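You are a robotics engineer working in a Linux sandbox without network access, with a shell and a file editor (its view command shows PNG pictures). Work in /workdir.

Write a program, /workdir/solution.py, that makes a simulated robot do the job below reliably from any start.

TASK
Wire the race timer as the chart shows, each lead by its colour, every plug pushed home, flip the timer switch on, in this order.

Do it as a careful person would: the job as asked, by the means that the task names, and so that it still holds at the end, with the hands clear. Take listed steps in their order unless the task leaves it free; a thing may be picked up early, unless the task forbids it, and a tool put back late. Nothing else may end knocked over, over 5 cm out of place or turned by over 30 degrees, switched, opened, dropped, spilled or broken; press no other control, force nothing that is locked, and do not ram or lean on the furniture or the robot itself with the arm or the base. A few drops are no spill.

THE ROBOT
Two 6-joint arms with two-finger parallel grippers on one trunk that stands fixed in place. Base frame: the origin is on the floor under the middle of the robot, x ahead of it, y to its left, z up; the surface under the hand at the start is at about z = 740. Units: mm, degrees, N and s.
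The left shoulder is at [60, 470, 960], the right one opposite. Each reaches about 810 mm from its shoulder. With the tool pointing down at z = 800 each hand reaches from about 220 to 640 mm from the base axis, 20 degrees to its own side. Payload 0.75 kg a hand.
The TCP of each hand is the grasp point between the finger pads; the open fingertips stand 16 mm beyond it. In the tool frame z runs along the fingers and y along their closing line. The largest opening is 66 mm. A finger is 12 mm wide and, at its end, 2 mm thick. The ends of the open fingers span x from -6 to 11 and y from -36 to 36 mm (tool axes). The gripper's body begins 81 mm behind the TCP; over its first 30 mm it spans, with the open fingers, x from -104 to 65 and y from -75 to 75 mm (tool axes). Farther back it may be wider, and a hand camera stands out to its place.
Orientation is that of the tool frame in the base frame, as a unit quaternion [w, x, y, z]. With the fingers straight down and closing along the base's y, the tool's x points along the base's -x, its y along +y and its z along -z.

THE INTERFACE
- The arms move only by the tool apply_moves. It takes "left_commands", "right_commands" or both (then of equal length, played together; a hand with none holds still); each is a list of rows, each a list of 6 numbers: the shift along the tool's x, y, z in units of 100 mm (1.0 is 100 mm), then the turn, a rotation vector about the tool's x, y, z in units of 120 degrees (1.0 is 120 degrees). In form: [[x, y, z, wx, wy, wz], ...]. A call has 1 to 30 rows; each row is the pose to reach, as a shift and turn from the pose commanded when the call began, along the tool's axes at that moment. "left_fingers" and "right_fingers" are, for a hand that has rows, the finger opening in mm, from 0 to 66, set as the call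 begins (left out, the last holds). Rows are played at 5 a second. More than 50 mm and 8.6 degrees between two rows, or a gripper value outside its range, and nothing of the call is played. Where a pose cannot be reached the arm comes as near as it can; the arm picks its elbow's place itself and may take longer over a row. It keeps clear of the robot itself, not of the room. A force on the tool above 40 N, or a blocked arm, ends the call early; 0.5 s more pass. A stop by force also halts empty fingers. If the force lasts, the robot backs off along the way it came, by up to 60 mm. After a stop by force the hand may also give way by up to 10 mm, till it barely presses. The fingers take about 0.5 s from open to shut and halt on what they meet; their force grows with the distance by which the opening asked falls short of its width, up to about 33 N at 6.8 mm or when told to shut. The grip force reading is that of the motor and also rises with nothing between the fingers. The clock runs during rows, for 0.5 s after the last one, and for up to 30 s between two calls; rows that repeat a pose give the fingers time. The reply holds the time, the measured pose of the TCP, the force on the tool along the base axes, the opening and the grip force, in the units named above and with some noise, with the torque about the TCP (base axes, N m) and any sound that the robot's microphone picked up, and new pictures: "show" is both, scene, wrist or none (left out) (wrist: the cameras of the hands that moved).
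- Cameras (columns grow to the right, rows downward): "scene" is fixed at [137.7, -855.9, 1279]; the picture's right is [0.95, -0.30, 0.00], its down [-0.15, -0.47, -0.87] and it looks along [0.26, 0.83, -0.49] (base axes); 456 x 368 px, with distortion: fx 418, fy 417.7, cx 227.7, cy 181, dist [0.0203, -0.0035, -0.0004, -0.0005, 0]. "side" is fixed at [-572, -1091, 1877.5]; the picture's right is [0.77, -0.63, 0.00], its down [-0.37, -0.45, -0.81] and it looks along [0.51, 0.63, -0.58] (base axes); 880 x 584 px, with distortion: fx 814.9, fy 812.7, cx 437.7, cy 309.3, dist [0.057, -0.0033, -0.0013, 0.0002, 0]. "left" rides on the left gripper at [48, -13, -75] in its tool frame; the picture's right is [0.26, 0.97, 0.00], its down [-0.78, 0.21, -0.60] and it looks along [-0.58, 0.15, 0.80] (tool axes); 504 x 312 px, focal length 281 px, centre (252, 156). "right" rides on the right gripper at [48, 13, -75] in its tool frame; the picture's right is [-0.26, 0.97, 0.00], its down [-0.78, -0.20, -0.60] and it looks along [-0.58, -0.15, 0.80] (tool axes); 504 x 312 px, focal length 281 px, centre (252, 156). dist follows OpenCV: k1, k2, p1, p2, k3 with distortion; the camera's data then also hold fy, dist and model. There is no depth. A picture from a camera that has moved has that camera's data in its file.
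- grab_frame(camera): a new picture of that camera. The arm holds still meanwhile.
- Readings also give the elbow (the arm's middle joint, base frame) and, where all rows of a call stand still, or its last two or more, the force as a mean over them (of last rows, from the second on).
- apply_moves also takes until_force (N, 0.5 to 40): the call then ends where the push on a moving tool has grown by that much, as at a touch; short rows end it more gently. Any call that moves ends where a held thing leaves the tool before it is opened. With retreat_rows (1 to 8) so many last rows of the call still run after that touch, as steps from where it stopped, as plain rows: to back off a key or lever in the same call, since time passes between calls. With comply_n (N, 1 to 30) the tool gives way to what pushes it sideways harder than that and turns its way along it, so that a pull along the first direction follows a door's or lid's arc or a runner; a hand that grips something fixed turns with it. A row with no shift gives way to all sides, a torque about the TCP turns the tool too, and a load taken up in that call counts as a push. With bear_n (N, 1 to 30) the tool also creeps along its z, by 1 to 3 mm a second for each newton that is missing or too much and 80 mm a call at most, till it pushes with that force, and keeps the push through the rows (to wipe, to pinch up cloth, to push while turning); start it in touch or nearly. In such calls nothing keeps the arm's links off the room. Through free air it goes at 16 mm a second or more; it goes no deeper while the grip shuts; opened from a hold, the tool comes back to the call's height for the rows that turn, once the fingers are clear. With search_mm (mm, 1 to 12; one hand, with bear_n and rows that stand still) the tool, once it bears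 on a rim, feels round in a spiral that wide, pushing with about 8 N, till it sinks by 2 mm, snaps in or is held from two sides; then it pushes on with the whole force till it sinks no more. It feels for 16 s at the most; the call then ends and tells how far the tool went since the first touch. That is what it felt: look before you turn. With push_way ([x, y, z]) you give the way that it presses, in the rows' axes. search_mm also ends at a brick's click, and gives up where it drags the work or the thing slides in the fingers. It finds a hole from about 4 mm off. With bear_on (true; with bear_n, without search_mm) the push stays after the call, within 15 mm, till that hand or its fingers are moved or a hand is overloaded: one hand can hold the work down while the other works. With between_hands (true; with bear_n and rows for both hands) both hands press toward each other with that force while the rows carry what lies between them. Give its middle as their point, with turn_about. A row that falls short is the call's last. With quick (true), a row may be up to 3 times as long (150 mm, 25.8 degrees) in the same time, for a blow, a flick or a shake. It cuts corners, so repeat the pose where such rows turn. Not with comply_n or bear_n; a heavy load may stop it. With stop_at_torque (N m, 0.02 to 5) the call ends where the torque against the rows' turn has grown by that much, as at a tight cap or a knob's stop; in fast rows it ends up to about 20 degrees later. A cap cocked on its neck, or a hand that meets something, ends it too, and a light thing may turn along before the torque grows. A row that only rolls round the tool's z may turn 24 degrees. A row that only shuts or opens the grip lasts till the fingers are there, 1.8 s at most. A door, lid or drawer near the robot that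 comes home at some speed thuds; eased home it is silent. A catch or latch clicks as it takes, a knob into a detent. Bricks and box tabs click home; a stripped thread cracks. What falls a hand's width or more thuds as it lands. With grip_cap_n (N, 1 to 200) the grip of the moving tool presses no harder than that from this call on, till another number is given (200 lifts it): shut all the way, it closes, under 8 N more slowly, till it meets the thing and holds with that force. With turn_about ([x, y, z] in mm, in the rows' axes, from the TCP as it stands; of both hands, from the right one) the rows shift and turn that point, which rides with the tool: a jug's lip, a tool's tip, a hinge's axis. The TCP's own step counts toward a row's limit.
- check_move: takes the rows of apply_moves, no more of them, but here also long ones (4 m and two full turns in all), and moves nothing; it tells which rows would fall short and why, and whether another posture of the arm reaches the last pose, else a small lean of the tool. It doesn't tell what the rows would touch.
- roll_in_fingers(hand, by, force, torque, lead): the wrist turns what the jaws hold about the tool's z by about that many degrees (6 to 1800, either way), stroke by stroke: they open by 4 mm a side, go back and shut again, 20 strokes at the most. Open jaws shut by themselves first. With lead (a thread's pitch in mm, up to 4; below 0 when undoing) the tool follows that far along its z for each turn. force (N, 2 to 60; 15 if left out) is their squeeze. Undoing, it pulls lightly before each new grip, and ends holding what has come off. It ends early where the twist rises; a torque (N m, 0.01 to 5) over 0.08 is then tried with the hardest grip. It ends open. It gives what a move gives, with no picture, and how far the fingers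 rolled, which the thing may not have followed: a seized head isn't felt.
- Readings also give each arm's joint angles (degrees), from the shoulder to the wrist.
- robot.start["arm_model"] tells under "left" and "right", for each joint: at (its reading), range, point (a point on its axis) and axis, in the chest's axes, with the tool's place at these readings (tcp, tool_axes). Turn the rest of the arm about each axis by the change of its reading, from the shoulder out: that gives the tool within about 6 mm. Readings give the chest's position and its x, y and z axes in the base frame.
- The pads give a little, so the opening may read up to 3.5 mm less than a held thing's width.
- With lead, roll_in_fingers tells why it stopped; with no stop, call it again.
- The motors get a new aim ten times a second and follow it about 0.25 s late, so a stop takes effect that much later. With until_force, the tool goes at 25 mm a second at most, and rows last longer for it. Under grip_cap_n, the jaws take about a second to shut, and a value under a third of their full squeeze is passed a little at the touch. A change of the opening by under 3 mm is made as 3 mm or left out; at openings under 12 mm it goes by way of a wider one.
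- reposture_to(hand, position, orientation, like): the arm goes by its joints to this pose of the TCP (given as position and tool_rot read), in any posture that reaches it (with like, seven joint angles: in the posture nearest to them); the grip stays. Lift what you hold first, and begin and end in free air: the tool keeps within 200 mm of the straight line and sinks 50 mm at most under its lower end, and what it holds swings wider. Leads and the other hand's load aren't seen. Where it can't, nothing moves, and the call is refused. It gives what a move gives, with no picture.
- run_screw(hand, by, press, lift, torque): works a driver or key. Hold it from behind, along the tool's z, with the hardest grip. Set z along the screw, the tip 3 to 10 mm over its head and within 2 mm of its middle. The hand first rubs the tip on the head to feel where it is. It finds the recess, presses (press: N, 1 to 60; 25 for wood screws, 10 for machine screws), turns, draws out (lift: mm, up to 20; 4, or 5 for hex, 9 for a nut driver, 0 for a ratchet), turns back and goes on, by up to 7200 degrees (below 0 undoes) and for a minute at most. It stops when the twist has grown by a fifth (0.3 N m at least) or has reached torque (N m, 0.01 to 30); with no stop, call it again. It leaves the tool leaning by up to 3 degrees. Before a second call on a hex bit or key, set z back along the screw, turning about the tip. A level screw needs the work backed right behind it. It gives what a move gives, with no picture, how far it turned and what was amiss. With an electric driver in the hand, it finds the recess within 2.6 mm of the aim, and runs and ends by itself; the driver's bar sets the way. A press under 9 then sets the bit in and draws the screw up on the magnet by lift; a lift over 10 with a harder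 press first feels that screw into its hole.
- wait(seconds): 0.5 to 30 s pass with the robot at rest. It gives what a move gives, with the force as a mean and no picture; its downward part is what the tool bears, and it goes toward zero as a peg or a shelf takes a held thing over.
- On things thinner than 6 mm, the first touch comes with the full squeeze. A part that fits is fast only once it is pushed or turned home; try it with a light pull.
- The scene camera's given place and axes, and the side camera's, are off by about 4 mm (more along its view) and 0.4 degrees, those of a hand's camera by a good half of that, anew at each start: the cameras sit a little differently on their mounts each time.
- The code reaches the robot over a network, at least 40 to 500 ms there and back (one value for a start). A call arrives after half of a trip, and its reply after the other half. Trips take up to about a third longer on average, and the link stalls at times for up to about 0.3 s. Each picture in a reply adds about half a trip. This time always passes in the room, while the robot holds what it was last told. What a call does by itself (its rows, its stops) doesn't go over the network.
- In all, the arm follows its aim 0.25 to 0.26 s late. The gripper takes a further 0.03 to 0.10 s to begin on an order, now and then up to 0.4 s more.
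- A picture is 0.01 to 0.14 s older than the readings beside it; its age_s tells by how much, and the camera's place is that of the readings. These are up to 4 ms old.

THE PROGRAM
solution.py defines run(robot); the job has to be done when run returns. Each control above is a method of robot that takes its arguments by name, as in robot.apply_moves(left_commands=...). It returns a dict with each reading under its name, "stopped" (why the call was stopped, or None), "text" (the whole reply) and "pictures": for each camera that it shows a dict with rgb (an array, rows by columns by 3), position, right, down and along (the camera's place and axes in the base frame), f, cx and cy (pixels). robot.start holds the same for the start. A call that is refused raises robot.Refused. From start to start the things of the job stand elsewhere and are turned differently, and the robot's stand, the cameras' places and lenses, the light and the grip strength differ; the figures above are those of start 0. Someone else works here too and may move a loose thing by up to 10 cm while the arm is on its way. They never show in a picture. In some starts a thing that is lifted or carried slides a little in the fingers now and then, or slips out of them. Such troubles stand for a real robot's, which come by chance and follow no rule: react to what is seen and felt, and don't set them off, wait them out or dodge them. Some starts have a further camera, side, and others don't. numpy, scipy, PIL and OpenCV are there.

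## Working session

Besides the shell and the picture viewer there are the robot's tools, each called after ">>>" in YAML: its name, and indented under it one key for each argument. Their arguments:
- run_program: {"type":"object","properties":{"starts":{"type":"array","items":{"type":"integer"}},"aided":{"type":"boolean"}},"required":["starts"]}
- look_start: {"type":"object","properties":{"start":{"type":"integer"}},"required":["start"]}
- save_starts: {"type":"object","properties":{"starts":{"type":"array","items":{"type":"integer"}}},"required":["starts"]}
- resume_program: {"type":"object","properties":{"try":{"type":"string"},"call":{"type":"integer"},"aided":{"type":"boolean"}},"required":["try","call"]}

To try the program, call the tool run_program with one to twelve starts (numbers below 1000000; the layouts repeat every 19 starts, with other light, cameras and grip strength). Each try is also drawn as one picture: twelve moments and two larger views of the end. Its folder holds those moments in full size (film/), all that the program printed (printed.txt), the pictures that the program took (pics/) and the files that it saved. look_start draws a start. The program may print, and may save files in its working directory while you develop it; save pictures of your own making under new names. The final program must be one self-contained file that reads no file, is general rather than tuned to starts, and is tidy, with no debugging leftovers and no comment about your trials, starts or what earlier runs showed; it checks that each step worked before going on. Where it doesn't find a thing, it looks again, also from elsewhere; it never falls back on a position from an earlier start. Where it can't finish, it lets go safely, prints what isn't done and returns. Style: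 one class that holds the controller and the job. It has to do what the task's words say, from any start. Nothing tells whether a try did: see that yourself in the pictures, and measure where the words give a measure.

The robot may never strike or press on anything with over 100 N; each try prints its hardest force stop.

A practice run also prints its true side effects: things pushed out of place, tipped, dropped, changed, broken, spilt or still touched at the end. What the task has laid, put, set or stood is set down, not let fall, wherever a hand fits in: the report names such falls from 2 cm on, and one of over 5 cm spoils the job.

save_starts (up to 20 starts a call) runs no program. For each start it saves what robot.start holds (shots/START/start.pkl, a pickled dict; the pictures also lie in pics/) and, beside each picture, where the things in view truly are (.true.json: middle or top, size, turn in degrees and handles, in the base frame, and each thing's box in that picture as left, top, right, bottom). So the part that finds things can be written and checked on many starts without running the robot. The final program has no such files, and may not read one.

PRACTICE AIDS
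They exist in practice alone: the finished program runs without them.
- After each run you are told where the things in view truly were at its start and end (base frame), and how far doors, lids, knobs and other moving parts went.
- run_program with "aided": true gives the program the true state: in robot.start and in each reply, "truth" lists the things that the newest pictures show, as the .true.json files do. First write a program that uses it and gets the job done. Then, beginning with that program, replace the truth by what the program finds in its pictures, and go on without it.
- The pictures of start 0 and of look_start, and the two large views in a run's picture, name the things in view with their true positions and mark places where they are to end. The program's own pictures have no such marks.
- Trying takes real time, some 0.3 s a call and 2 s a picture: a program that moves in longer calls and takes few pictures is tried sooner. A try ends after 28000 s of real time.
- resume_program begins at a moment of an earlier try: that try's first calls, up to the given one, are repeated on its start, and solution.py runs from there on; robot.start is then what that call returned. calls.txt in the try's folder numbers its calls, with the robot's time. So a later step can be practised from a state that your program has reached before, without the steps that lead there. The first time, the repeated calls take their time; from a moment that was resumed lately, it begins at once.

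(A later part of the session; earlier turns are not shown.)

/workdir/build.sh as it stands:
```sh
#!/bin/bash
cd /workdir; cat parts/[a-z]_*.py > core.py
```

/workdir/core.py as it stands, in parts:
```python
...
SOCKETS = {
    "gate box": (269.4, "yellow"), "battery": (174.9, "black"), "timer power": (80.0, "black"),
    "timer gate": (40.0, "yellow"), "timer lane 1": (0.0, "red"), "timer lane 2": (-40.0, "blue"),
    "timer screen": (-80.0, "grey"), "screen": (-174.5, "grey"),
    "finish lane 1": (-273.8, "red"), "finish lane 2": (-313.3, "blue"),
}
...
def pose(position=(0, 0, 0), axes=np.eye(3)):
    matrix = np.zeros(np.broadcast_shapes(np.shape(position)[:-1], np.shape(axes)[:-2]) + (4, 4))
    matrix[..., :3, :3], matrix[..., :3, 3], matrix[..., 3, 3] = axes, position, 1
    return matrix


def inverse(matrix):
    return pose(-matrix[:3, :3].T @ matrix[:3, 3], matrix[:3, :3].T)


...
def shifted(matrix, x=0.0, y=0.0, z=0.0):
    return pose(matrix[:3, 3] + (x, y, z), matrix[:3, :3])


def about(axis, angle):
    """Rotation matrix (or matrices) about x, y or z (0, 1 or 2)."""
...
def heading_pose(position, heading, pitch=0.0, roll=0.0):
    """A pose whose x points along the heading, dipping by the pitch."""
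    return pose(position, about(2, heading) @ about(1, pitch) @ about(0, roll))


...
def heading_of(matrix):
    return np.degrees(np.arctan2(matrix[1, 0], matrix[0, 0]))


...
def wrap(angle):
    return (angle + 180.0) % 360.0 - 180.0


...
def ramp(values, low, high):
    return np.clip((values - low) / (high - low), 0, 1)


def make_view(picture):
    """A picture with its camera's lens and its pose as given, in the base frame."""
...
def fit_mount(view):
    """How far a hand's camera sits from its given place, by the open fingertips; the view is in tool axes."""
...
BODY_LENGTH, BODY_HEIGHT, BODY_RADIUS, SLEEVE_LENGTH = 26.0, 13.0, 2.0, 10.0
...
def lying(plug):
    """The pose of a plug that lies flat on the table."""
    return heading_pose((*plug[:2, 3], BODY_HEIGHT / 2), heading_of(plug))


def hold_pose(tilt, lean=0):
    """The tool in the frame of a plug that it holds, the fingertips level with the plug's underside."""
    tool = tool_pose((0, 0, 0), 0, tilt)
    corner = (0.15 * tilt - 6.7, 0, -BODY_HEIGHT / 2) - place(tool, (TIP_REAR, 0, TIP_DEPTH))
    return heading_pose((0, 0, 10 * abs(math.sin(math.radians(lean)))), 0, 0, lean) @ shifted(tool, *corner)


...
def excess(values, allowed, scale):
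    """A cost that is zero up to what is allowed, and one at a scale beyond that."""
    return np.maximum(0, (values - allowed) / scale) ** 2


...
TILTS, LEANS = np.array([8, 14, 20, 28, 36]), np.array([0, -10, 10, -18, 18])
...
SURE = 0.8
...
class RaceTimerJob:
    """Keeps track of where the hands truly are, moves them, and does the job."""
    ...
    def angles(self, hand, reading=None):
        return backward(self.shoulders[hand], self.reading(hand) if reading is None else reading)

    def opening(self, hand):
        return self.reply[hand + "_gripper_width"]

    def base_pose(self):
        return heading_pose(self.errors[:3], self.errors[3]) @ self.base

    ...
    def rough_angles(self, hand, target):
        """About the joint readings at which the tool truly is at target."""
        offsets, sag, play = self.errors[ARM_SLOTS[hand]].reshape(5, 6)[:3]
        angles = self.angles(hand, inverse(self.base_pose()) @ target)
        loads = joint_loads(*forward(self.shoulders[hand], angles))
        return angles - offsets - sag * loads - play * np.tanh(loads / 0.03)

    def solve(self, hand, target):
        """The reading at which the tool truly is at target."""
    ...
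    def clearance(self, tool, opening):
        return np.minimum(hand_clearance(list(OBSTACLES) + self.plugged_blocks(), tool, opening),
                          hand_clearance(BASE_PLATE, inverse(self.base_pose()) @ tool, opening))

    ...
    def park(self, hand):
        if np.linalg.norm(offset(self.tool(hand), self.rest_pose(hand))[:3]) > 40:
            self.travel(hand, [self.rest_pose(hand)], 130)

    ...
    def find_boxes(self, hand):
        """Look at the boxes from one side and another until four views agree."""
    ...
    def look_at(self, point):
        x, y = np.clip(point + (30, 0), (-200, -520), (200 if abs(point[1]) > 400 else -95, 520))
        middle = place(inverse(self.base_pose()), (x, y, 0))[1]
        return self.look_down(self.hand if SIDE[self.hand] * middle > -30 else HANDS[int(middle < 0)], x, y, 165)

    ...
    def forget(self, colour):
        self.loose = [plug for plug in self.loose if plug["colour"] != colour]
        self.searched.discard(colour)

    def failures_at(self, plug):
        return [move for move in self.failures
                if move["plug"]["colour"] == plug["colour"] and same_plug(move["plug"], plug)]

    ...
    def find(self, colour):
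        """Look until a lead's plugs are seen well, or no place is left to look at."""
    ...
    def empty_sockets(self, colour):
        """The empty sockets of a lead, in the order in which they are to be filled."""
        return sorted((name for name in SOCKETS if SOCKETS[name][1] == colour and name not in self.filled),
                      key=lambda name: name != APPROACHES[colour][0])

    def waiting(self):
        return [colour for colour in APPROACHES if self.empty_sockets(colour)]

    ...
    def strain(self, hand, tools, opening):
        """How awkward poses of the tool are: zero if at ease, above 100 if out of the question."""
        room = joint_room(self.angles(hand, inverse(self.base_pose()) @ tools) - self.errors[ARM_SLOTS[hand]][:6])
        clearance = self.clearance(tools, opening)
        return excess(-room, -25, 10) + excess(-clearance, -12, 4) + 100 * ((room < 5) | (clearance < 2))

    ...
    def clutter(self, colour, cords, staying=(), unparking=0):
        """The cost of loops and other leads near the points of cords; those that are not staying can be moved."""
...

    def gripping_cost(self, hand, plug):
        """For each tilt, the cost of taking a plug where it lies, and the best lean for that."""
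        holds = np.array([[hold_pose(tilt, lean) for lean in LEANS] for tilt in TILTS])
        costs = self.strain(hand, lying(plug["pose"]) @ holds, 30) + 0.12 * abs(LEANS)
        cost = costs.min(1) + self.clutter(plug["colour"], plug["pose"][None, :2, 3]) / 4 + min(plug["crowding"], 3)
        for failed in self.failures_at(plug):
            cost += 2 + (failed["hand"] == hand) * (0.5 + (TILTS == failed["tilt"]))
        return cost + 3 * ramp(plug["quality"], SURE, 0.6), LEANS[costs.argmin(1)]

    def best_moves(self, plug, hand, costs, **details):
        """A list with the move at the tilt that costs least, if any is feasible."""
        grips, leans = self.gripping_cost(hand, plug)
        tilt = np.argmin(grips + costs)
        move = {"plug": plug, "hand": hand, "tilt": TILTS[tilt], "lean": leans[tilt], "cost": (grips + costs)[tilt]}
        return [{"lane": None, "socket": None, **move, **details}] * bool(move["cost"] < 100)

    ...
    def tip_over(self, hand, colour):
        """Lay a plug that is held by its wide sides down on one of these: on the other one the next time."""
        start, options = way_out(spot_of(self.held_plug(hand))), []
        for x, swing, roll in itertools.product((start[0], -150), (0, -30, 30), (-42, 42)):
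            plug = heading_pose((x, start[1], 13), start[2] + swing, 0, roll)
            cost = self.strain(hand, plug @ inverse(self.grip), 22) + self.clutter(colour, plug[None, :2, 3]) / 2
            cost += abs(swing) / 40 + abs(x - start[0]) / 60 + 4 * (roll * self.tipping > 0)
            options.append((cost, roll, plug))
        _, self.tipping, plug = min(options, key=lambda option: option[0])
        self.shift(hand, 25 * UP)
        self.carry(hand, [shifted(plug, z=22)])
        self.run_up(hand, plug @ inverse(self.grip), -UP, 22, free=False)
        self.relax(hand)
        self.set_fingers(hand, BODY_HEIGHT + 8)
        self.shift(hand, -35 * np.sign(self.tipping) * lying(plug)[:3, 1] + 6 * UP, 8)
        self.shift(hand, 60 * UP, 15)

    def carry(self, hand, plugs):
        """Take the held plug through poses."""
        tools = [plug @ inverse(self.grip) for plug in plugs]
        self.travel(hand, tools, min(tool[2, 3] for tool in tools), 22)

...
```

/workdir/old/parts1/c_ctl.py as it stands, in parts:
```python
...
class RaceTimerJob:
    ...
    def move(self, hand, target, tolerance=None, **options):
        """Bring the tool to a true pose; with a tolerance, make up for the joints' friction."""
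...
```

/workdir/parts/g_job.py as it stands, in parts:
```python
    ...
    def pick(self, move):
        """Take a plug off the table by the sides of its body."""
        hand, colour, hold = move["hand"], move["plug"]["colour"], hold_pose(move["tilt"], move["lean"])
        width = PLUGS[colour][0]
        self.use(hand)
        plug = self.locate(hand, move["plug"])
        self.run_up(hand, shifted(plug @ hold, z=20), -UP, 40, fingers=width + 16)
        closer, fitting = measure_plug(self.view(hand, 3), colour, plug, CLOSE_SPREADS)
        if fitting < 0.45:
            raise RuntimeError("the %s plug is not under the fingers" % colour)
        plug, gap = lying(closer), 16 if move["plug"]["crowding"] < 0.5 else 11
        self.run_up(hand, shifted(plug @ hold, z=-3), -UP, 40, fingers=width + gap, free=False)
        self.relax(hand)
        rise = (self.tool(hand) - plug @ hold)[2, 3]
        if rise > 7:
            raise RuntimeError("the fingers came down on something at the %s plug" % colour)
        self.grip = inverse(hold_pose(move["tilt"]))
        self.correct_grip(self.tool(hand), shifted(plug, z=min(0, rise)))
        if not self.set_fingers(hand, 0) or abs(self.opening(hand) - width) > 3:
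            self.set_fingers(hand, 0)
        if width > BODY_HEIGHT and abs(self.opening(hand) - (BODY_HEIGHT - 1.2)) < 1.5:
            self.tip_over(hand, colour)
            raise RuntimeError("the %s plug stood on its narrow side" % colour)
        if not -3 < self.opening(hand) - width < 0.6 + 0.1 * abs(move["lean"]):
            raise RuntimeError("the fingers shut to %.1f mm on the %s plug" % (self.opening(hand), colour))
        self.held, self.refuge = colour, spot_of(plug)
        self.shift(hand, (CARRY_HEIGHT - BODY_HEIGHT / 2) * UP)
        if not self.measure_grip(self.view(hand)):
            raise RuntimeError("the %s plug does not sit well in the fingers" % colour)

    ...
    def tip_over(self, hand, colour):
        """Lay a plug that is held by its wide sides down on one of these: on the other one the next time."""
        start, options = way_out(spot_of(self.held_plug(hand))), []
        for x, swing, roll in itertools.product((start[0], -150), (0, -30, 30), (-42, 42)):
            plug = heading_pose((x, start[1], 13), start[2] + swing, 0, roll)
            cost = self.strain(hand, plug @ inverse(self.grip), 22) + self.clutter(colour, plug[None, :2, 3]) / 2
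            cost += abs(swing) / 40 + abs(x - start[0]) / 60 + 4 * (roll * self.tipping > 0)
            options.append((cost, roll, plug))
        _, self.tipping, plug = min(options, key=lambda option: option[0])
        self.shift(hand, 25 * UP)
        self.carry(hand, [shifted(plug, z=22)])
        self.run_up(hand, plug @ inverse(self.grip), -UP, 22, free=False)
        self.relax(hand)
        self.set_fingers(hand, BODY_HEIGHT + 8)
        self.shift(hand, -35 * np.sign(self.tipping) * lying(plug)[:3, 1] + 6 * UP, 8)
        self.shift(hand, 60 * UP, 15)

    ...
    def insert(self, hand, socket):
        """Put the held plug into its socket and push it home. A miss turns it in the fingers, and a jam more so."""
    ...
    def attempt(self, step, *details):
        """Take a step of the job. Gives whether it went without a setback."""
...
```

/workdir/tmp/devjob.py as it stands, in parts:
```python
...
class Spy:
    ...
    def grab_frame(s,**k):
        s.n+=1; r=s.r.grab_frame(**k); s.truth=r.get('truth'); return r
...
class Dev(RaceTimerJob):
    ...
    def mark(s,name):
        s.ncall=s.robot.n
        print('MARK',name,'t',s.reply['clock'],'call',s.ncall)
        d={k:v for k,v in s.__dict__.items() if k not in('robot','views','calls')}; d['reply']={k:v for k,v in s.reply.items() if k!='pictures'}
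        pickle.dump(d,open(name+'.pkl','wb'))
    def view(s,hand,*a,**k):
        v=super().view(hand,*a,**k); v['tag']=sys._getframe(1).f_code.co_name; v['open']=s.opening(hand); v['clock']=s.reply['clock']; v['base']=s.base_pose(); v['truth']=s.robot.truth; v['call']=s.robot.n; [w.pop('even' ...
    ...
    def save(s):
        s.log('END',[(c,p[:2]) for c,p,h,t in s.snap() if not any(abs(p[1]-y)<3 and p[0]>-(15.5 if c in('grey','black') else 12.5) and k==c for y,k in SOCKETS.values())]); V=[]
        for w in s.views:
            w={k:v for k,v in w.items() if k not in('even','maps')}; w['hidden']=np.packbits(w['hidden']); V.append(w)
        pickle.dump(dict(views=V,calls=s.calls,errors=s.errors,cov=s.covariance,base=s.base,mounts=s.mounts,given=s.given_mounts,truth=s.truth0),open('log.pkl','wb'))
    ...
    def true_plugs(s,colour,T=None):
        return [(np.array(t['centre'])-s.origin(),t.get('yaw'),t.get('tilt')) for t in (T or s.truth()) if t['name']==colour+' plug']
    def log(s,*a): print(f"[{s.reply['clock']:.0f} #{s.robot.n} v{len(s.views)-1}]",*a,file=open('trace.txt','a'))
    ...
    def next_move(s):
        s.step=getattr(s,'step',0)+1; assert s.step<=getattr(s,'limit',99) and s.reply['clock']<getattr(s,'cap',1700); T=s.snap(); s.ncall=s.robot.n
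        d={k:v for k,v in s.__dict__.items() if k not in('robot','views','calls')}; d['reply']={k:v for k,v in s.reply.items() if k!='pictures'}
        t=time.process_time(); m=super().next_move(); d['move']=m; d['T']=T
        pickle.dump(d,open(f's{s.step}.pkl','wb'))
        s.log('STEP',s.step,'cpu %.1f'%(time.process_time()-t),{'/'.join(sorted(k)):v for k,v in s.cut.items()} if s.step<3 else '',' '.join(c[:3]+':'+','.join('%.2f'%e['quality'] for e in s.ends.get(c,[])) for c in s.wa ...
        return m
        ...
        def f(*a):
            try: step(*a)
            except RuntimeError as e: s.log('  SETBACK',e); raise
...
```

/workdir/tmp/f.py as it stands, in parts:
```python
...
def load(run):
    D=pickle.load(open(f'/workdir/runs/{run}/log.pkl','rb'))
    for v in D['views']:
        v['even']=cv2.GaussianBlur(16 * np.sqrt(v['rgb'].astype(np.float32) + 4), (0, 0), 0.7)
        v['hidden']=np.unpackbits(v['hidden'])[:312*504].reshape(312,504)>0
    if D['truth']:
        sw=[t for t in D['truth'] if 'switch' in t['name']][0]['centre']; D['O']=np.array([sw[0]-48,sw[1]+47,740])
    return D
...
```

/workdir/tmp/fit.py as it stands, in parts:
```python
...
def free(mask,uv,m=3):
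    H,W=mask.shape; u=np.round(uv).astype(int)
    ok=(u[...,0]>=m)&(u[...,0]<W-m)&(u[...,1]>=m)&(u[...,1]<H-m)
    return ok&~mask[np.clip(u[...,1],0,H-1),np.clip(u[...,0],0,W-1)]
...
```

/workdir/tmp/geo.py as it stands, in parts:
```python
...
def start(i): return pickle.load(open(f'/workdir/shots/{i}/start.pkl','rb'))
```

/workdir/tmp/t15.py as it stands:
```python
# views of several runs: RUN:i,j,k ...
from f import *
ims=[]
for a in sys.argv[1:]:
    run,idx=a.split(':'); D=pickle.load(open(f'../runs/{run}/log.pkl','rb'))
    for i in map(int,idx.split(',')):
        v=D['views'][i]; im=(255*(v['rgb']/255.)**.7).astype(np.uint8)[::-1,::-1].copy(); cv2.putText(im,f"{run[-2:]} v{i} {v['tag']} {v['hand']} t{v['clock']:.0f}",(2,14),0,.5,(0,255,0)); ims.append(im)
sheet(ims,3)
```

```bash
cd /workdir; grep -B1 "SETBACK the fingers shut to 1[67]" runs/0*/trace.txt | cut -c1-170 | head -40
```

```text
runs/016_start0/trace.txt-[264 #155 v36]   pick left t 14 lean 0 -> battery cost 0.3 q 0.80 crowd 0.0 [-95.  175.8] -0
runs/016_start0/trace.txt:[275 #161 v38]   SETBACK the fingers shut to 17.1 mm on the black plug
--
runs/020_start58/trace.txt-[975 #442 v128]   pick black left t 14 lean 0 -> None cost 36.4 q 1.00 crowd 0.0 [-88.4 153.1] 88
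runs/020_start58/trace.txt:[999 #451 v130]   SETBACK the fingers shut to 16.8 mm on the black plug
--
runs/020_start58/trace.txt-[1031 #470 v136]   pick black left t 20 lean 0 -> None cost 40.4 q 0.99 crowd 0.0 [-87.8 151.2] 86
runs/020_start58/trace.txt:[1054 #479 v138]   SETBACK the fingers shut to 16.8 mm on the black plug
--
runs/020_start58/trace.txt-[1080 #494 v142]   pick black left t 8 lean 0 -> None cost 35.3 q 1.00 crowd 0.0 [-86.3 148.9] 81
runs/020_start58/trace.txt:[1103 #503 v144]   SETBACK the fingers shut to 17.0 mm on the black plug
--
runs/020_start58/trace.txt-[1144 #527 v152]   pick black left t 14 lean 0 -> None cost 49.0 q 0.99 crowd 0.0 [-86.5 147.3] 81
runs/020_start58/trace.txt:[1164 #535 v154]   SETBACK the fingers shut to 17.0 mm on the black plug
--
runs/020_start58/trace.txt-[1204 #559 v162]   pick black left t 20 lean 0 -> None cost 53.1 q 0.98 crowd 0.1 [-85.2 146.6] 79
runs/020_start58/trace.txt:[1225 #567 v164]   SETBACK the fingers shut to 17.0 mm on the black plug
--
runs/020_start58/trace.txt-[1246 #580 v167]   pick black left t 8 lean 0 -> None cost 55.2 q 1.00 crowd 0.1 [-85.7 147.6] 80
runs/020_start58/trace.txt:[1272 #589 v169]   SETBACK the fingers shut to 16.8 mm on the black plug
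--
runs/020_start58/trace.txt-[1312 #613 v177]   pick black left t 28 lean 0 -> None cost 57.2 q 0.98 crowd 0.0 [-89.3 146.1] 80
runs/020_start58/trace.txt:[1332 #621 v179]   SETBACK the fingers shut to 17.0 mm on the black plug
--
runs/020_start58/trace.txt-[1400 #658 v190]   pick black left t 14 lean 0 -> None cost 61.7 q 0.99 crowd 0.1 [-87.5 145.5] 80
runs/020_start58/trace.txt:[1424 #667 v192]   SETBACK the fingers shut to 17.0 mm on the black plug
--
runs/020_start58/trace.txt-[1527 #723 v208]   pick black left t 20 lean 0 -> None cost 52.5 q 1.00 crowd 0.1 [-87.7 144.3] 79
runs/020_start58/trace.txt:[1547 #731 v210]   SETBACK the fingers shut to 17.0 mm on the black plug
--
runs/020_start63/trace.txt-[366 #170 v53]   pick blue right t 20 lean 0 -> timer lane 2 cost 3.8 q 0.95 crowd 3.1 [-174.    38.9] 99
runs/020_start63/trace.txt:[393 #179 v55]   SETBACK the fingers shut to 17.4 mm on the blue plug
--
runs/020_start63/trace.txt-[404 #187 v56]   pick blue right t 28 lean 0 -> timer lane 2 cost 6.3 q 0.97 crowd 4.2 [-178.4   35.7] 97
runs/020_start63/trace.txt:[430 #195 v58]   SETBACK the fingers shut to 17.2 mm on the blue plug
```

```bash
cd /workdir/tmp; export OMP_NUM_THREADS=1 OPENBLAS_NUM_THREADS=1; python t15.py 020_start58:130,154,192
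```

```text
(no output)
```

View /workdir/tmp/z.png

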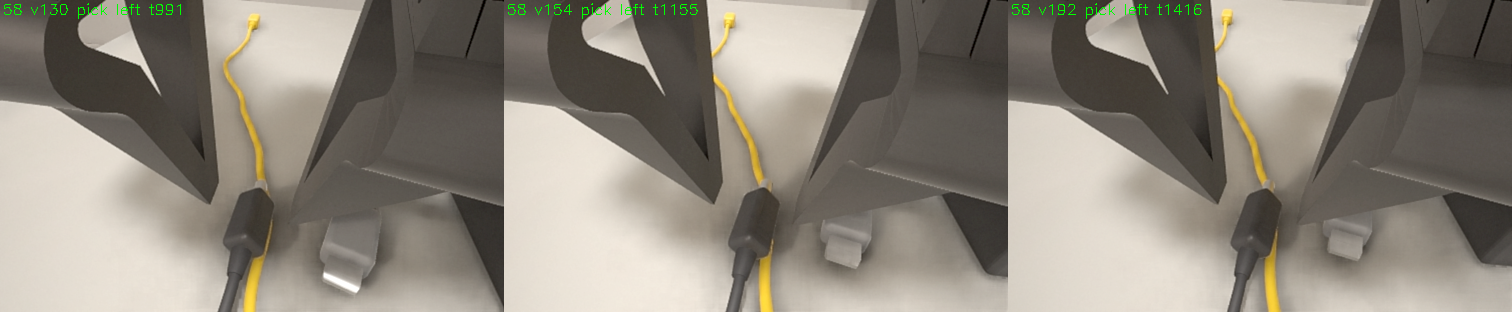

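```bash
cd /workdir; cat > tmp/pc.py <<'E'
# call numbers of pictures: RUN n n ...
import sys,glob
run=sys.argv[1]; N=sorted(int(f.split('/')[-1].split('_')[0]) for f in glob.glob(f'/workdir/runs/{run}/pics/*.png') if not f.split('/')[-1].startswith('000'))
G=[l.split() for l in open(f'/workdir/runs/{run}/calls.txt') if 'grab_frame' in l]
print(len(N),len(G),[(n,G[N.index(int(n))][:2]) for n in sys.argv[2:]])
E
python tmp/pc.py 032_start117 658 660 662 672; python - <<'E'
p='/workdir/parts/g_job.py'; s=open(p).read()
a=s[s.index('        if width > BODY_HEIGHT and abs(self.opening'):s.index('        self.held, self.refuge = colour')]
b='''        spare, allowed = self.opening(hand) - width, 0.6 + 0.1 * abs(move["lean"])
        on_side = width > BODY_HEIGHT and abs(self.opening(hand) - (BODY_HEIGHT - 1.2)) < 1.5
        on_edge = allowed < spare < 6 and self.failures_at(move["plug"])
        if on_side or on_edge:
            self.tip_over(hand, colour)
            raise RuntimeError("the %s plug did not lie flat" % colour)
        if not -3 < spare < allowed:
            raise RuntimeError("the fingers shut to %.1f mm on the %s plug" % (self.opening(hand), colour))
'''
s=s.replace(a,b)
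a='"""Lay a plug that is held by its wide sides down on one of these: on the other one the next time."""'
b='"""Lay down flat a plug that was taken standing on its narrow side or on an edge: the other way next time."""'
assert a in s; s=s.replace(a,b)
open(p,'w').write(s)
E
./build.sh; cat > solution.py <<'E'
import sys; sys.path.insert(0,'/workdir/tmp')
from devjob import *
def run(robot):
    j=Dev(robot)
    j.truth0=[{'name':'switch','centre':[528,-12,816]}]
    j.filled=set(SOCKETS)-{'battery','gate box','timer gate'}
    j.base=pose((-480,-35,-740))
    views={name: make_view(p) for name,p in j.reply['pictures'].items()}
    hand='left'; j.park(hand); tips=j.view(hand)
    tips.update(pose=j.given_mounts[hand], hidden=tips["hidden"] & False, even=np.maximum(tips["even"], views[hand]["even"]))
    j.mounts[hand] = shifted(j.given_mounts[hand], *fit_mount(tips))
    j.find_boxes(hand); j.look_at(np.array([-150,230.]))
    j.mark('ready')
    j.waiting=lambda: [c for c in ['black'] if j.empty_sockets(c)]
    j.mark=lambda n: None
    try:
        for i in range(6):
            if not j.waiting(): break
            j.find('black'); m=RaceTimerJob.next_move(j)
            if not j.attempt(j.advance,m): j.failures.append(m)
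            j.forget('black'); j.log(j.true_plugs('black'))
    finally: j.save()
E
```

```text
203 203 [('658', ['599', '1295.0']), ('660', ['601', '1299.7']), ('662', ['603', '1303.8']), ('672', ['613', '1321.4'])]
```

>>> resume_program:
  try: "032_start117"
  call: 599
  aided: true

```text
start 117: the program crashed; ended at 1295 s after 0 calls; force stops 0; side effects: none; picture: runs/033_start117/film.png
truly, at the start (base frame, mm): red lead middle [321.0, 150.0, 743.0]; red plug middle [287.0, 360.0, 746.0], turned 5.0 degrees; red plug middle [363.0, -58.0, 746.0], turned -169.0 degrees; black lead middle [263.0, -133.0, 743.0]; black plug middle [248.0, 3.0, 746.0], turned 6.0 degrees; black plug middle [278.0, -269.0, 746.0], turned -174.0 degrees; grey lead middle [354.0, 353.0, 743.0]; grey plug middle [387.0, 484.0, 746.0], turned -16.0 degrees; grey plug middle [320.0, 221.0, 746.0], turned 164.0 degrees; blue lead middle [313.0, -215.0, 743.0]; blue plug middle [326.0, -1.0, 746.0], turned -3.0 degrees; blue plug middle [300.0, -428.0, 746.0], turned 177.0 degrees; yellow lead middle [446.0, -89.0, 743.0]; yellow plug middle [442.0, 109.0, 746.0], turned 1.0 degrees; yellow plug middle [451.0, -288.0, 746.0], turned -179.0 degrees; timer switch middle [528.0, -12.0, 816.0], slid to 0.0 (shut 0.0, open 15.0)
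truly, at the end (base frame, mm): red lead middle [381.0, -98.0, 759.0]; red plug middle [469.0, -240.0, 780.0], turned -90.0 degrees; red plug middle [469.0, 35.0, 780.0], turned -90.0 degrees; black lead middle [368.0, 178.0, 753.0]; black plug middle [467.0, 115.0, 780.0], turned -91.0 degrees; black plug middle [317.0, 298.0, 749.0], turned 0.0 degrees; grey lead middle [395.0, -86.0, 766.0]; grey plug middle [466.0, -140.0, 781.0], turned -90.0 degrees; grey plug middle [466.0, -45.0, 780.0], turned -90.0 degrees; blue lead middle [381.0, -148.0, 759.0]; blue plug middle [469.0, -5.0, 780.0], turned -89.0 degrees; blue plug middle [469.0, -280.0, 780.0], turned -90.0 degrees; yellow lead middle [450.0, 515.0, 743.0]; yellow plug middle [635.0, 586.0, 747.0], turned -72.0 degrees; yellow plug middle [267.0, 439.0, 747.0], turned 109.0 degrees; timer switch middle [528.0, -12.0, 816.0], slid to 0.0 (shut 0.0, open 15.0)
truly, parts that move: timer switch slides from 0 (shut) to 15 (open) mm: 0 at the start, 0 to 0 on the way, 0 at the end
Traceback (most recent call last):
  File "solution.py", line 4, in run
    j=Dev(robot)
  File "/workdir/tmp/devjob.py", line 30, in __init__
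    else: super().__init__(robot); s.truth0=robot.start.get('truth')
          ~~~~~~~~~~~~~~~~^^^^^^^
  File "/workdir/core.py", line 998, in __init__
    self.given_mounts = {hand: inverse(self.reading(hand)) @ make_view(self.reply["pictures"][hand])["pose"]
                                                                       ~~~~~~~~~~~~~~~~~~~~~~^^^^^^
KeyError: 'right'
```

```bash
cd /workdir; cat runs/033_start117/trace.txt | cut -c1-200
```

```text
cat: runs/033_start117/trace.txt: No such file or directory
```

```bash
cd /workdir; ls runs | tail -3; grep -n "on_edge" core.py; python - <<'E'
s=open('solution.py').read()
s=s.replace("    j=Dev(robot)\n","""    import pickle as pk
    first=pk.load(open('/workdir/shots/3/start.pkl','rb'))
    robot.start.setdefault('arm_model',first['arm_model'])
    robot.start['pictures']={c:robot.grab_frame(camera=c)['pictures'][c] for c in ('left','right','scene','side')}
    j=Dev(robot)
""")
open('solution.py','w').write(s)
E
cat solution.py
```

```text
032_start123
032_start124
033_start117
1637:        on_edge = allowed < spare < 6 and self.failures_at(move["plug"])
1638:        if on_side or on_edge:
import sys; sys.path.insert(0,'/workdir/tmp')
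from devjob import *
def run(robot):
    import pickle as pk
    first=pk.load(open('/workdir/shots/3/start.pkl','rb'))
    robot.start.setdefault('arm_model',first['arm_model'])
    robot.start['pictures']={c:robot.grab_frame(camera=c)['pictures'][c] for c in ('left','right','scene','side')}
    j=Dev(robot)
    j.truth0=[{'name':'switch','centre':[528,-12,816]}]
    j.filled=set(SOCKETS)-{'battery','gate box','timer gate'}
    j.base=pose((-480,-35,-740))
    views={name: make_view(p) for name,p in j.reply['pictures'].items()}
    hand='left'; j.park(hand); tips=j.view(hand)
    tips.update(pose=j.given_mounts[hand], hidden=tips["hidden"] & False, even=np.maximum(tips["even"], views[hand]["even"]))
    j.mounts[hand] = shifted(j.given_mounts[hand], *fit_mount(tips))
    j.find_boxes(hand); j.look_at(np.array([-150,230.]))
    j.mark('ready')
    j.waiting=lambda: [c for c in ['black'] if j.empty_sockets(c)]
    j.mark=lambda n: None
    try:
        for i in range(6):
            if not j.waiting(): break
            j.find('black'); m=RaceTimerJob.next_move(j)
            if not j.attempt(j.advance,m): j.failures.append(m)
            j.forget('black'); j.log(j.true_plugs('black'))
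    finally: j.save()
```

>>> resume_program:
  try: "032_start117"
  call: 599
  aided: true

```text
start 117: the program ran to its end; ended at 1479 s after 98 calls; force stops 0; side effects: none; picture: runs/034_start117/film.png
truly, at the start (base frame, mm): red lead middle [321.0, 150.0, 743.0]; red plug middle [287.0, 360.0, 746.0], turned 5.0 degrees; red plug middle [363.0, -58.0, 746.0], turned -169.0 degrees; black lead middle [263.0, -133.0, 743.0]; black plug middle [248.0, 3.0, 746.0], turned 6.0 degrees; black plug middle [278.0, -269.0, 746.0], turned -174.0 degrees; grey lead middle [354.0, 353.0, 743.0]; grey plug middle [387.0, 484.0, 746.0], turned -16.0 degrees; grey plug middle [320.0, 221.0, 746.0], turned 164.0 degrees; blue lead middle [313.0, -215.0, 743.0]; blue plug middle [326.0, -1.0, 746.0], turned -3.0 degrees; blue plug middle [300.0, -428.0, 746.0], turned 177.0 degrees; yellow lead middle [446.0, -89.0, 743.0]; yellow plug middle [442.0, 109.0, 746.0], turned 1.0 degrees; yellow plug middle [451.0, -288.0, 746.0], turned -179.0 degrees; timer switch middle [528.0, -12.0, 816.0], slid to 0.0 (shut 0.0, open 15.0)
truly, at the end (base frame, mm): red lead middle [381.0, -98.0, 759.0]; red plug middle [469.0, -240.0, 780.0], turned -90.0 degrees; red plug middle [469.0, 35.0, 780.0], turned -90.0 degrees; black lead middle [446.0, 144.0, 762.0]; black plug middle [466.0, 210.0, 779.0], turned 177.0 degrees; grey lead middle [395.0, -86.0, 766.0]; grey plug middle [466.0, -140.0, 781.0], turned -90.0 degrees; blue lead middle [381.0, -148.0, 759.0]; blue plug middle [469.0, -5.0, 780.0], turned -89.0 degrees; blue plug middle [469.0, -280.0, 780.0], turned -90.0 degrees; yellow lead middle [450.0, 515.0, 743.0]; yellow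 plug middle [635.0, 586.0, 747.0], turned -72.0 degrees; yellow plug middle [267.0, 439.0, 747.0], turned 109.0 degrees; timer switch middle [528.0, -12.0, 816.0], slid to 0.0 (shut 0.0, open 15.0)
truly, parts that move: timer switch slides from 0 (shut) to 15 (open) mm: 0 at the start, 0 to 0 on the way, 0 at the end
MARK ready t 1330.3 call 18
Setback: the fingers shut to 16.9 mm on the black plug
REPOSTURE [310.3, 310.1, 781.8]
REPOSTURE [310.4, 311.1, 781.5]
REPOSTURE [310.4, 311.5, 781.6]
Setback: the black plug did not lie flat
```

```bash
cd /workdir; d=$(ls -d runs/*_start117 | tail -1); echo $d; cat $d/trace.txt | cut -c1-200
```

```text
runs/034_start117
[1330 #18 v8]   pick black left t 20 lean 0 ->  battery cost 0.0 q 0.99 crowd 0.0 [-161.8  263.1] 90
[1346 #26 v10]   SETBACK the fingers shut to 16.9 mm on the black plug
[1352 #31 v10] [(array([-13.,  80.,  40.]), -91.0, 90), (array([-165.,  261.,    9.]), 0.0, 90)]
[1357 #33 v11]   pick black left t 14 lean 0 ->  battery cost 2.7 q 0.97 crowd 0.0 [-163.2  261.4] 89
[1403 #50 v13]   SHORT rm can: row 4 (row 4: the arm would meet the robot's body; short by 4.0 mm and 0.0 degrees [-186.8  269.    33.1]
[1405 #52 v13]   SHORT rm can: row 1 (row 1: the arm would meet the robot's body; short by 14.0 mm and 2.0 degree [-186.5  269.8   33.3]
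[1407 #54 v13]   SHORT rm can: row 1 (row 1: the arm would meet the robot's body; short by 15.0 mm and 2.0 degree [-186.4  270.4   33.1]
[1410 #56 v13]   tipped -42
[1410 #56 v13]   SETBACK the black plug did not lie flat
[1414 #61 v13] [(array([-16., 141.,   7.]), -113.0, 90), (array([-183.,  288.,    9.]), 87.0, 90)]
[1429 #66 v15]   pick black left t 14 lean 10 ->  battery cost 1.7 q 0.85 crowd 0.0 [-181.9  288.8] -4
[1444 #75 v18]   held w 11.9 fit 0.89 0.65 0.76 Fz 18 grip [-1.1 -2.3  0.7] truth (array([-184.,  291.,   64.]), -98.0, 91)
[1451 #78 v19]    sight line_up (np.True_, True) tip [-21.3   2.1  -6. ] -> [-21.9   1.8  -4.7] dgrip [ 0.  -0.2  0.4] fit 0.70 27 53 true (array([-21. ,   2.1,  -4. ]), -50.0, 91)
[1455 #80 v20]    sight line_up (np.True_, True) tip [-16.3   0.1  -0.3] -> [-16.4  -0.   -0.6] dgrip [ 0.  -0.2  0.3] fit 0.91 44 61 true (array([-16. ,   0.1,   0. ]), 261.0, 91)
[1460 #82 v20]    felt -0.2
[1463 #84 v21]    sight line_up (np.True_, True) tip [-16.4  -0.1   0.2] -> [-16.1  -0.2   0.2] dgrip [ 0.4 -0.1  0.2] fit 0.83 47 64 true (array([-16. ,   0.1,   1. ]), 266.0, 92)
[1475 #89 v21]    push 2.5 10:4.7(1.1,-7) 14:9.2S(0.9,-6) 
[1478 #91 v21]   IN battery
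[1478 #92 v21] [(array([ 49., 129.,   8.]), 23.0, 97), (array([-14., 175.,  39.]), 177.0, 93)]
[1478 #94 v21] END [('yellow', array([155., 551.])), ('yellow', array([-213.,  404.]))]
```

```bash
cd /workdir/tmp; export OMP_NUM_THREADS=1 OPENBLAS_NUM_THREADS=1; cat > u2.py <<'E'
from f import *
D=load('034_start117'); st=pickle.load(open('/workdir/runs/034_start117/ready.pkl','rb'))
for hand,aim,rd,tool,r,n in D['calls']:
    if 35<=n<=60: print(n,'%.1f'%r['clock'],tool[:3,3],'z-axis',tool[:3,2].round(2).tolist(),np.array(r['left_joint angles']),r['left_force'],r['left_gripper_width'])
j=RaceTimerJob.__new__(RaceTimerJob); j.__dict__.update(st)
j.grip=inverse(hold_pose(14)); start=np.array([-163,261,89.]); j.cords={}
for x, swing, roll in itertools.product((start[0], -150), (0, -30, 30), (-42, 42)):
    plug = heading_pose((x, start[1], 13), start[2] + swing, 0, roll); t=plug@inverse(j.grip)
    print(x,swing,roll,'%.1f'%j.strain('left',t,22),j.angles('left',j.solve('left',t)),'%.0f'%j.clearance(t,22))
E
python u2.py
```

```text
36 1365.9 [-164.5  261.1   37.3] z-axis [0.01, 0.24, -0.97] [ 39.8  22.4   0.  121.4 -14.7  48.9 139.7] [0.0, 0.1, 2.2] 28.9
38 1369.5 [-163.6  260.    16.4] z-axis [0.01, 0.24, -0.97] [ 39.8  25.8   0.  121.3 -15.6  45.3 140.6] [-2.8, 1.7, 10.4] 28.6
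39 1370.5 [-163.9  260.2   16.9] z-axis [0.01, 0.24, -0.97] [ 39.8  25.7   0.  121.4 -15.5  45.4 140.5] [1.5, -2.6, -3.8] 28.9
40 1372.0 [-164.3  260.5   17.5] z-axis [0.01, 0.24, -0.97] [ 39.8  25.5   0.  121.7 -15.5  45.2 140.5] [2.9, -2.4, 0.3] 16.6
41 1373.3 [-164.4  260.6   17.5] z-axis [0.01, 0.24, -0.97] [ 39.8  25.5   0.  121.7 -15.5  45.2 140.5] [3.8, -2.4, -0.9] 16.6
42 1374.8 [-163.6  259.8   47. ] z-axis [0.02, 0.23, -0.97] [ 39.8  20.5   0.  121.8 -14.4  49.3 138.9] [1.4, -1.8, -3.1] 16.6
46 1396.3 [-174.5  263.6   46.1] z-axis [0.66, 0.22, -0.72] [  59.6   20.8    0.   142.5  -84.    45.6 -129.5] [-2.0, 0.8, 3.0] 11.9
47 1399.6 [-172.5  261.9   20.9] z-axis [0.66, 0.22, -0.72] [  59.4   26.9    0.   141.1  -89.1   45.4 -123.1] [-1.2, 0.6, 2.0] 11.9
48 1400.7 [-172.4  261.4   22.7] z-axis [0.66, 0.22, -0.72] [  59.4   26.6    0.   141.1  -88.8   45.3 -123.5] [0.4, -1.2, -3.7] 11.9
49 1401.9 [-172.2  261.3   23.4] z-axis [0.66, 0.22, -0.72] [  59.4   26.4    0.   141.1  -88.8   45.4 -123.6] [0.7, -0.6, -2.6] 20.9
55 1407.9 [-185.9  270.7   33.1] z-axis [0.66, 0.24, -0.71] [  61.9   24.     0.   143.8  -85.7   47.1 -120.2] [2.9, -0.9, 3.1] 20.9
56 1409.8 [-187.5  273.1   89.7] z-axis [0.67, 0.24, -0.71] [  62.    10.2    0.   145.   -73.1   49.8 -138.3] [1.0, -1.5, -3.8] 20.9
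57 1410.9 [-187.8  274.1   88.8] z-axis [0.66, 0.25, -0.71] [  62.    10.3    0.   145.   -73.1   49.8 -138.3] [0.3, -0.3, 2.2] 20.9
58 1411.9 [-187.9  274.5   88.3] z-axis [0.66, 0.25, -0.71] [  62.    10.4    0.   145.   -73.1   49.8 -138.1] [-0.1, -0.4, 2.0] 20.9
59 1413.2 [-188.   274.7   87.7] z-axis [0.66, 0.25, -0.71] [  62.    10.6    0.   145.   -73.1   49.8 -138.1] [0.2, 0.7, 0.6] 27.8
60 1414.3 [-189.1  275.8   87.4] z-axis [0.66, 0.25, -0.71] [  62.    10.6    0.   145.   -72.5   49.8 -138.9] [1.0, -1.9, -3.2] 27.8
-163.0 0 -42 0.0 [-59.3  38.3 129.   87.3  45.6 123.9] 24
-163.0 0 42 0.0 [ -29.    57.4   79.3   -5.9   90.  -110.1] 44
-163.0 -30 -42 119.7 [-49.1  36.  141.7 139.7  44.7 107.3] 26
-163.0 -30 42 0.0 [-38.4  57.2  79.9   8.3  89.3 -96. ] 34
-163.0 30 -42 0.0 [-58.7  43.5 112.9  53.2  57.9 133.1] 13
-163.0 30 42 0.0 [ -19.9   54.3   86.5  -20.2   83.  -122.8] 45
-150 0 -42 0.0 [-56.9  38.7 127.6  88.6  45.1 125.5] 37
-150 0 42 0.0 [ -28.2   58.9   75.9   -5.3   91.9 -109.8] 31
-150 -30 -42 121.3 [-46.3  36.1 140.  141.6  43.4 108.6] 39
-150 -30 42 0.0 [-37.4  58.5  76.8   9.   90.8 -95.1] 21
-150 30 -42 0.0 [-56.8  44.  111.3  54.1  57.8 134.6] 26
-150 30 42 0.0 [ -19.4   55.8   83.   -19.7   84.9 -123.1] 32
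```

View /workdir/runs/034_start117/film.png

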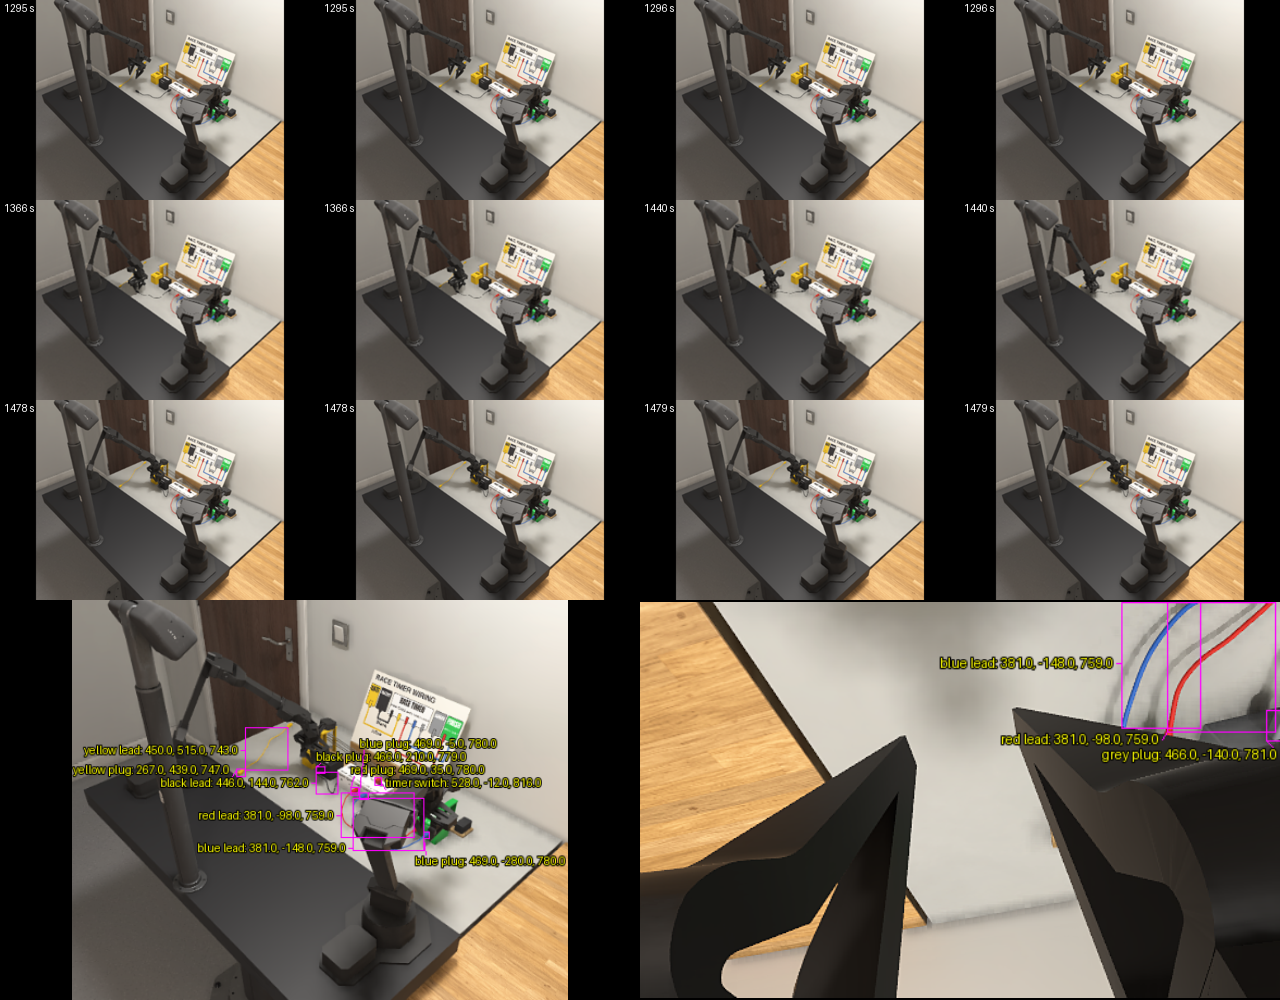

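```bash
cd /workdir/tmp; export OMP_NUM_THREADS=1 OPENBLAS_NUM_THREADS=1; cat > u3.py <<'E'
import sys,glob,pickle,re; sys.path.insert(0,'/workdir')
import numpy as np
tot=0
for f in sorted(glob.glob('/workdir/runs/02[89]_*/log.pkl')):
    D=pickle.load(open(f,'rb')); C=D['calls']; del D
    picks=[(int(re.search(r'#(\d+)',l).group(1)),l.strip()) for l in open(f.replace('log.pkl','trace.txt')) if ' pick ' in l]
    tot+=len(picks)
    for a,b in zip(C,C[1:]):
        h=b[0]; w=a[4][h+'_gripper_width']; d=b[4][h+'_joint angles'][6]-a[4][h+'_joint angles'][6]
        if 10<w<19 and abs(d)>170:
            p=[l for n,l in picks if n<b[5]][-1]
            print(f.split('/')[-2],b[5],'z %.0f>%.0f'%(a[3][2,3],b[3][2,3]),'j6 %.0f>%.0f'%(a[4][h+'_joint angles'][6],b[4][h+'_joint angles'][6]),re.sub(r'\s+',' ',p.split('pick')[1])[:95])
print(tot)
E
python u3.py
```

```text
028_start81 211 z 384>385 j6 93>-90  grey left t 20 lean 0 -> [-70. 150. -90.] cost 7.1 q 0.93 crowd 0.0 [-124.6 454.8] 78
029_start93 195 z 383>381 j6 97>-84  grey left t 14 lean 0 -> [-70. 170. -80.] cost 6.6 q 0.92 crowd 0.0 [-116.2 408. ] 83
284
```

```bash
cd /workdir; python - <<'E'
def sub(p,pairs):
    s=open(p).read()
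    for a,b in pairs:
        assert s.count(a)==1,(p,a,s.count(a)); s=s.replace(a,b)
    open(p,'w').write(s)
sub('parts/g_job.py',[
('''            cost = self.strain(hand, plug @ inverse(self.grip), 22) + self.clutter(colour, plug[None, :2, 3]) / 2
''','''            tool = plug @ inverse(self.grip)
            cost = self.strain(hand, tool, 22) + self.clutter(colour, plug[None, :2, 3]) / 2
            cost += excess(abs(self.rough_angles(hand, tool) - self.angles(hand)).max(), 90, 15)
'''),
('''        """Take the held plug through poses."""
        tools = [plug @ inverse(self.grip) for plug in plugs]
''','''        """Take the held plug through poses; rather than turn the long way round, the wrist falls a little short."""
        tools, roll = [], self.angles(hand)[5]
        for plug in plugs:
            wanted = self.rough_angles(hand, plug @ inverse(self.grip))[5]
            onward = roll + wrap(wanted - roll)
            roll = np.clip(onward, -170, 170) if abs(onward) < 200 else wanted
            tools.append(plug @ inverse(self.grip) @ pose(axes=about(2, roll - wanted)))
'''),
])
s=open('parts/f_plan.py').read()
a=s[s.index('    def gripping_cost('):s.index('    def best_moves(')]
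b='''    def gripping_cost(self, hand, plug, hoisting):
        """For each tilt, the cost of taking a plug where it lies, and the best lean for that.

        A wrist that has to turn the long way round afterwards winds up a cord that does not hang free.
        """
        tools = lying(plug["pose"]) @ np.array([[hold_pose(tilt, lean) for lean in LEANS] for tilt in TILTS])
        costs = self.strain(hand, tools, 30) + 0.12 * abs(LEANS)
        if not hoisting:
            angles = self.angles(hand, inverse(self.base_pose()) @ tools)
            costs += 15 * (abs(angles[..., 5] - angles[..., 0] + heading_of(plug["pose"])) > 180)
        for failed in self.failures_at(plug):
            alike = 0.5 + (TILTS[:, None] == failed["tilt"]) + (LEANS == failed["lean"])
            costs += 1 + (failed["hand"] == hand) * alike
        cost = costs.min(1) + self.clutter(plug["colour"], plug["pose"][None, :2, 3]) / 4 + min(plug["crowding"], 3)
        return cost + 3 * ramp(plug["quality"], SURE, 0.6), LEANS[costs.argmin(1)]

'''
s=s.replace(a,b).replace('self.gripping_cost(hand, plug)\n','self.gripping_cost(hand, plug, "lane" in details)\n')
open('parts/f_plan.py','w').write(s)
E
./build.sh; python tmp/lint.py core.py; sed -n '/def tip_over/,/def held_plug/p' core.py
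```

```text
unused top ['RaceTimerJob']
unused methods ['__init__', 'do_job']
unused attrs set()
    def tip_over(self, hand, colour):
        """Lay down flat a plug that was taken standing on its narrow side or on an edge: the other way next time."""
        start, options = way_out(spot_of(self.held_plug(hand))), []
        for x, swing, roll in itertools.product((start[0], -150), (0, -30, 30), (-42, 42)):
            plug = heading_pose((x, start[1], 13), start[2] + swing, 0, roll)
            tool = plug @ inverse(self.grip)
            cost = self.strain(hand, tool, 22) + self.clutter(colour, plug[None, :2, 3]) / 2
            cost += excess(abs(self.rough_angles(hand, tool) - self.angles(hand)).max(), 90, 15)
            cost += abs(swing) / 40 + abs(x - start[0]) / 60 + 4 * (roll * self.tipping > 0)
            options.append((cost, roll, plug))
        _, self.tipping, plug = min(options, key=lambda option: option[0])
        self.shift(hand, 25 * UP)
        self.carry(hand, [shifted(plug, z=22)])
        self.run_up(hand, plug @ inverse(self.grip), -UP, 22, free=False)
        self.relax(hand)
        self.set_fingers(hand, BODY_HEIGHT + 8)
        self.shift(hand, -35 * np.sign(self.tipping) * lying(plug)[:3, 1] + 6 * UP, 8)
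        self.shift(hand, 60 * UP, 15)

    def carry(self, hand, plugs):
        """Take the held plug through poses; rather than turn the long way round, the wrist falls a little short."""
        tools, roll = [], self.angles(hand)[5]
        for plug in plugs:
            wanted = self.rough_angles(hand, plug @ inverse(self.grip))[5]
            onward = roll + wrap(wanted - roll)
            roll = np.clip(onward, -170, 170) if abs(onward) < 200 else wanted
            tools.append(plug @ inverse(self.grip) @ pose(axes=about(2, roll - wanted)))
        self.travel(hand, tools, min(tool[2, 3] for tool in tools), 22)

    def held_plug(self, hand):
```

>>> resume_program:
  try: "032_start117"
  call: 599
  aided: true

```text
start 117: the program ran to its end; ended at 1552 s after 147 calls; force stops 0; side effects: none; picture: runs/035_start117/film.png
truly, at the start (base frame, mm): red lead middle [321.0, 150.0, 743.0]; red plug middle [287.0, 360.0, 746.0], turned 5.0 degrees; red plug middle [363.0, -58.0, 746.0], turned -169.0 degrees; black lead middle [263.0, -133.0, 743.0]; black plug middle [248.0, 3.0, 746.0], turned 6.0 degrees; black plug middle [278.0, -269.0, 746.0], turned -174.0 degrees; grey lead middle [354.0, 353.0, 743.0]; grey plug middle [387.0, 484.0, 746.0], turned -16.0 degrees; grey plug middle [320.0, 221.0, 746.0], turned 164.0 degrees; blue lead middle [313.0, -215.0, 743.0]; blue plug middle [326.0, -1.0, 746.0], turned -3.0 degrees; blue plug middle [300.0, -428.0, 746.0], turned 177.0 degrees; yellow lead middle [446.0, -89.0, 743.0]; yellow plug middle [442.0, 109.0, 746.0], turned 1.0 degrees; yellow plug middle [451.0, -288.0, 746.0], turned -179.0 degrees; timer switch middle [528.0, -12.0, 816.0], slid to 0.0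 (shut 0.0, open 15.0)
truly, at the end (base frame, mm): red lead middle [381.0, -98.0, 759.0]; red plug middle [469.0, -240.0, 780.0], turned -90.0 degrees; red plug middle [469.0, 35.0, 780.0], turned -90.0 degrees; black lead middle [363.0, 177.0, 752.0]; black plug middle [467.0, 115.0, 780.0], turned -91.0 degrees; black plug middle [295.0, 290.0, 749.0], turned 15.0 degrees; grey lead middle [395.0, -86.0, 766.0]; grey plug middle [466.0, -140.0, 781.0], turned -90.0 degrees; blue lead middle [381.0, -148.0, 759.0]; blue plug middle [469.0, -5.0, 780.0], turned -89.0 degrees; blue plug middle [469.0, -280.0, 780.0], turned -90.0 degrees; yellow lead middle [450.0, 515.0, 743.0]; yellow plug middle [635.0, 586.0, 747.0], turned -72.0 degrees; yellow plug middle [267.0, 439.0, 747.0], turned 109.0 degrees; timer switch middle [528.0, -12.0, 816.0], slid to 0.0 (shut 0.0, open 15.0)
truly, parts that move: timer switch slides from 0 (shut) to 15 (open) mm: 0 at the start, 0 to 0 on the way, 0 at the end
MARK ready t 1329.5 call 18
Setback: the fingers shut to 16.7 mm on the black plug
Setback: the black plug did not lie flat
Setback: the black plug did not lie flat
Setback: the black plug did not lie flat
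Setback: the black plug did not lie flat
Setback: the black plug did not lie flat
```

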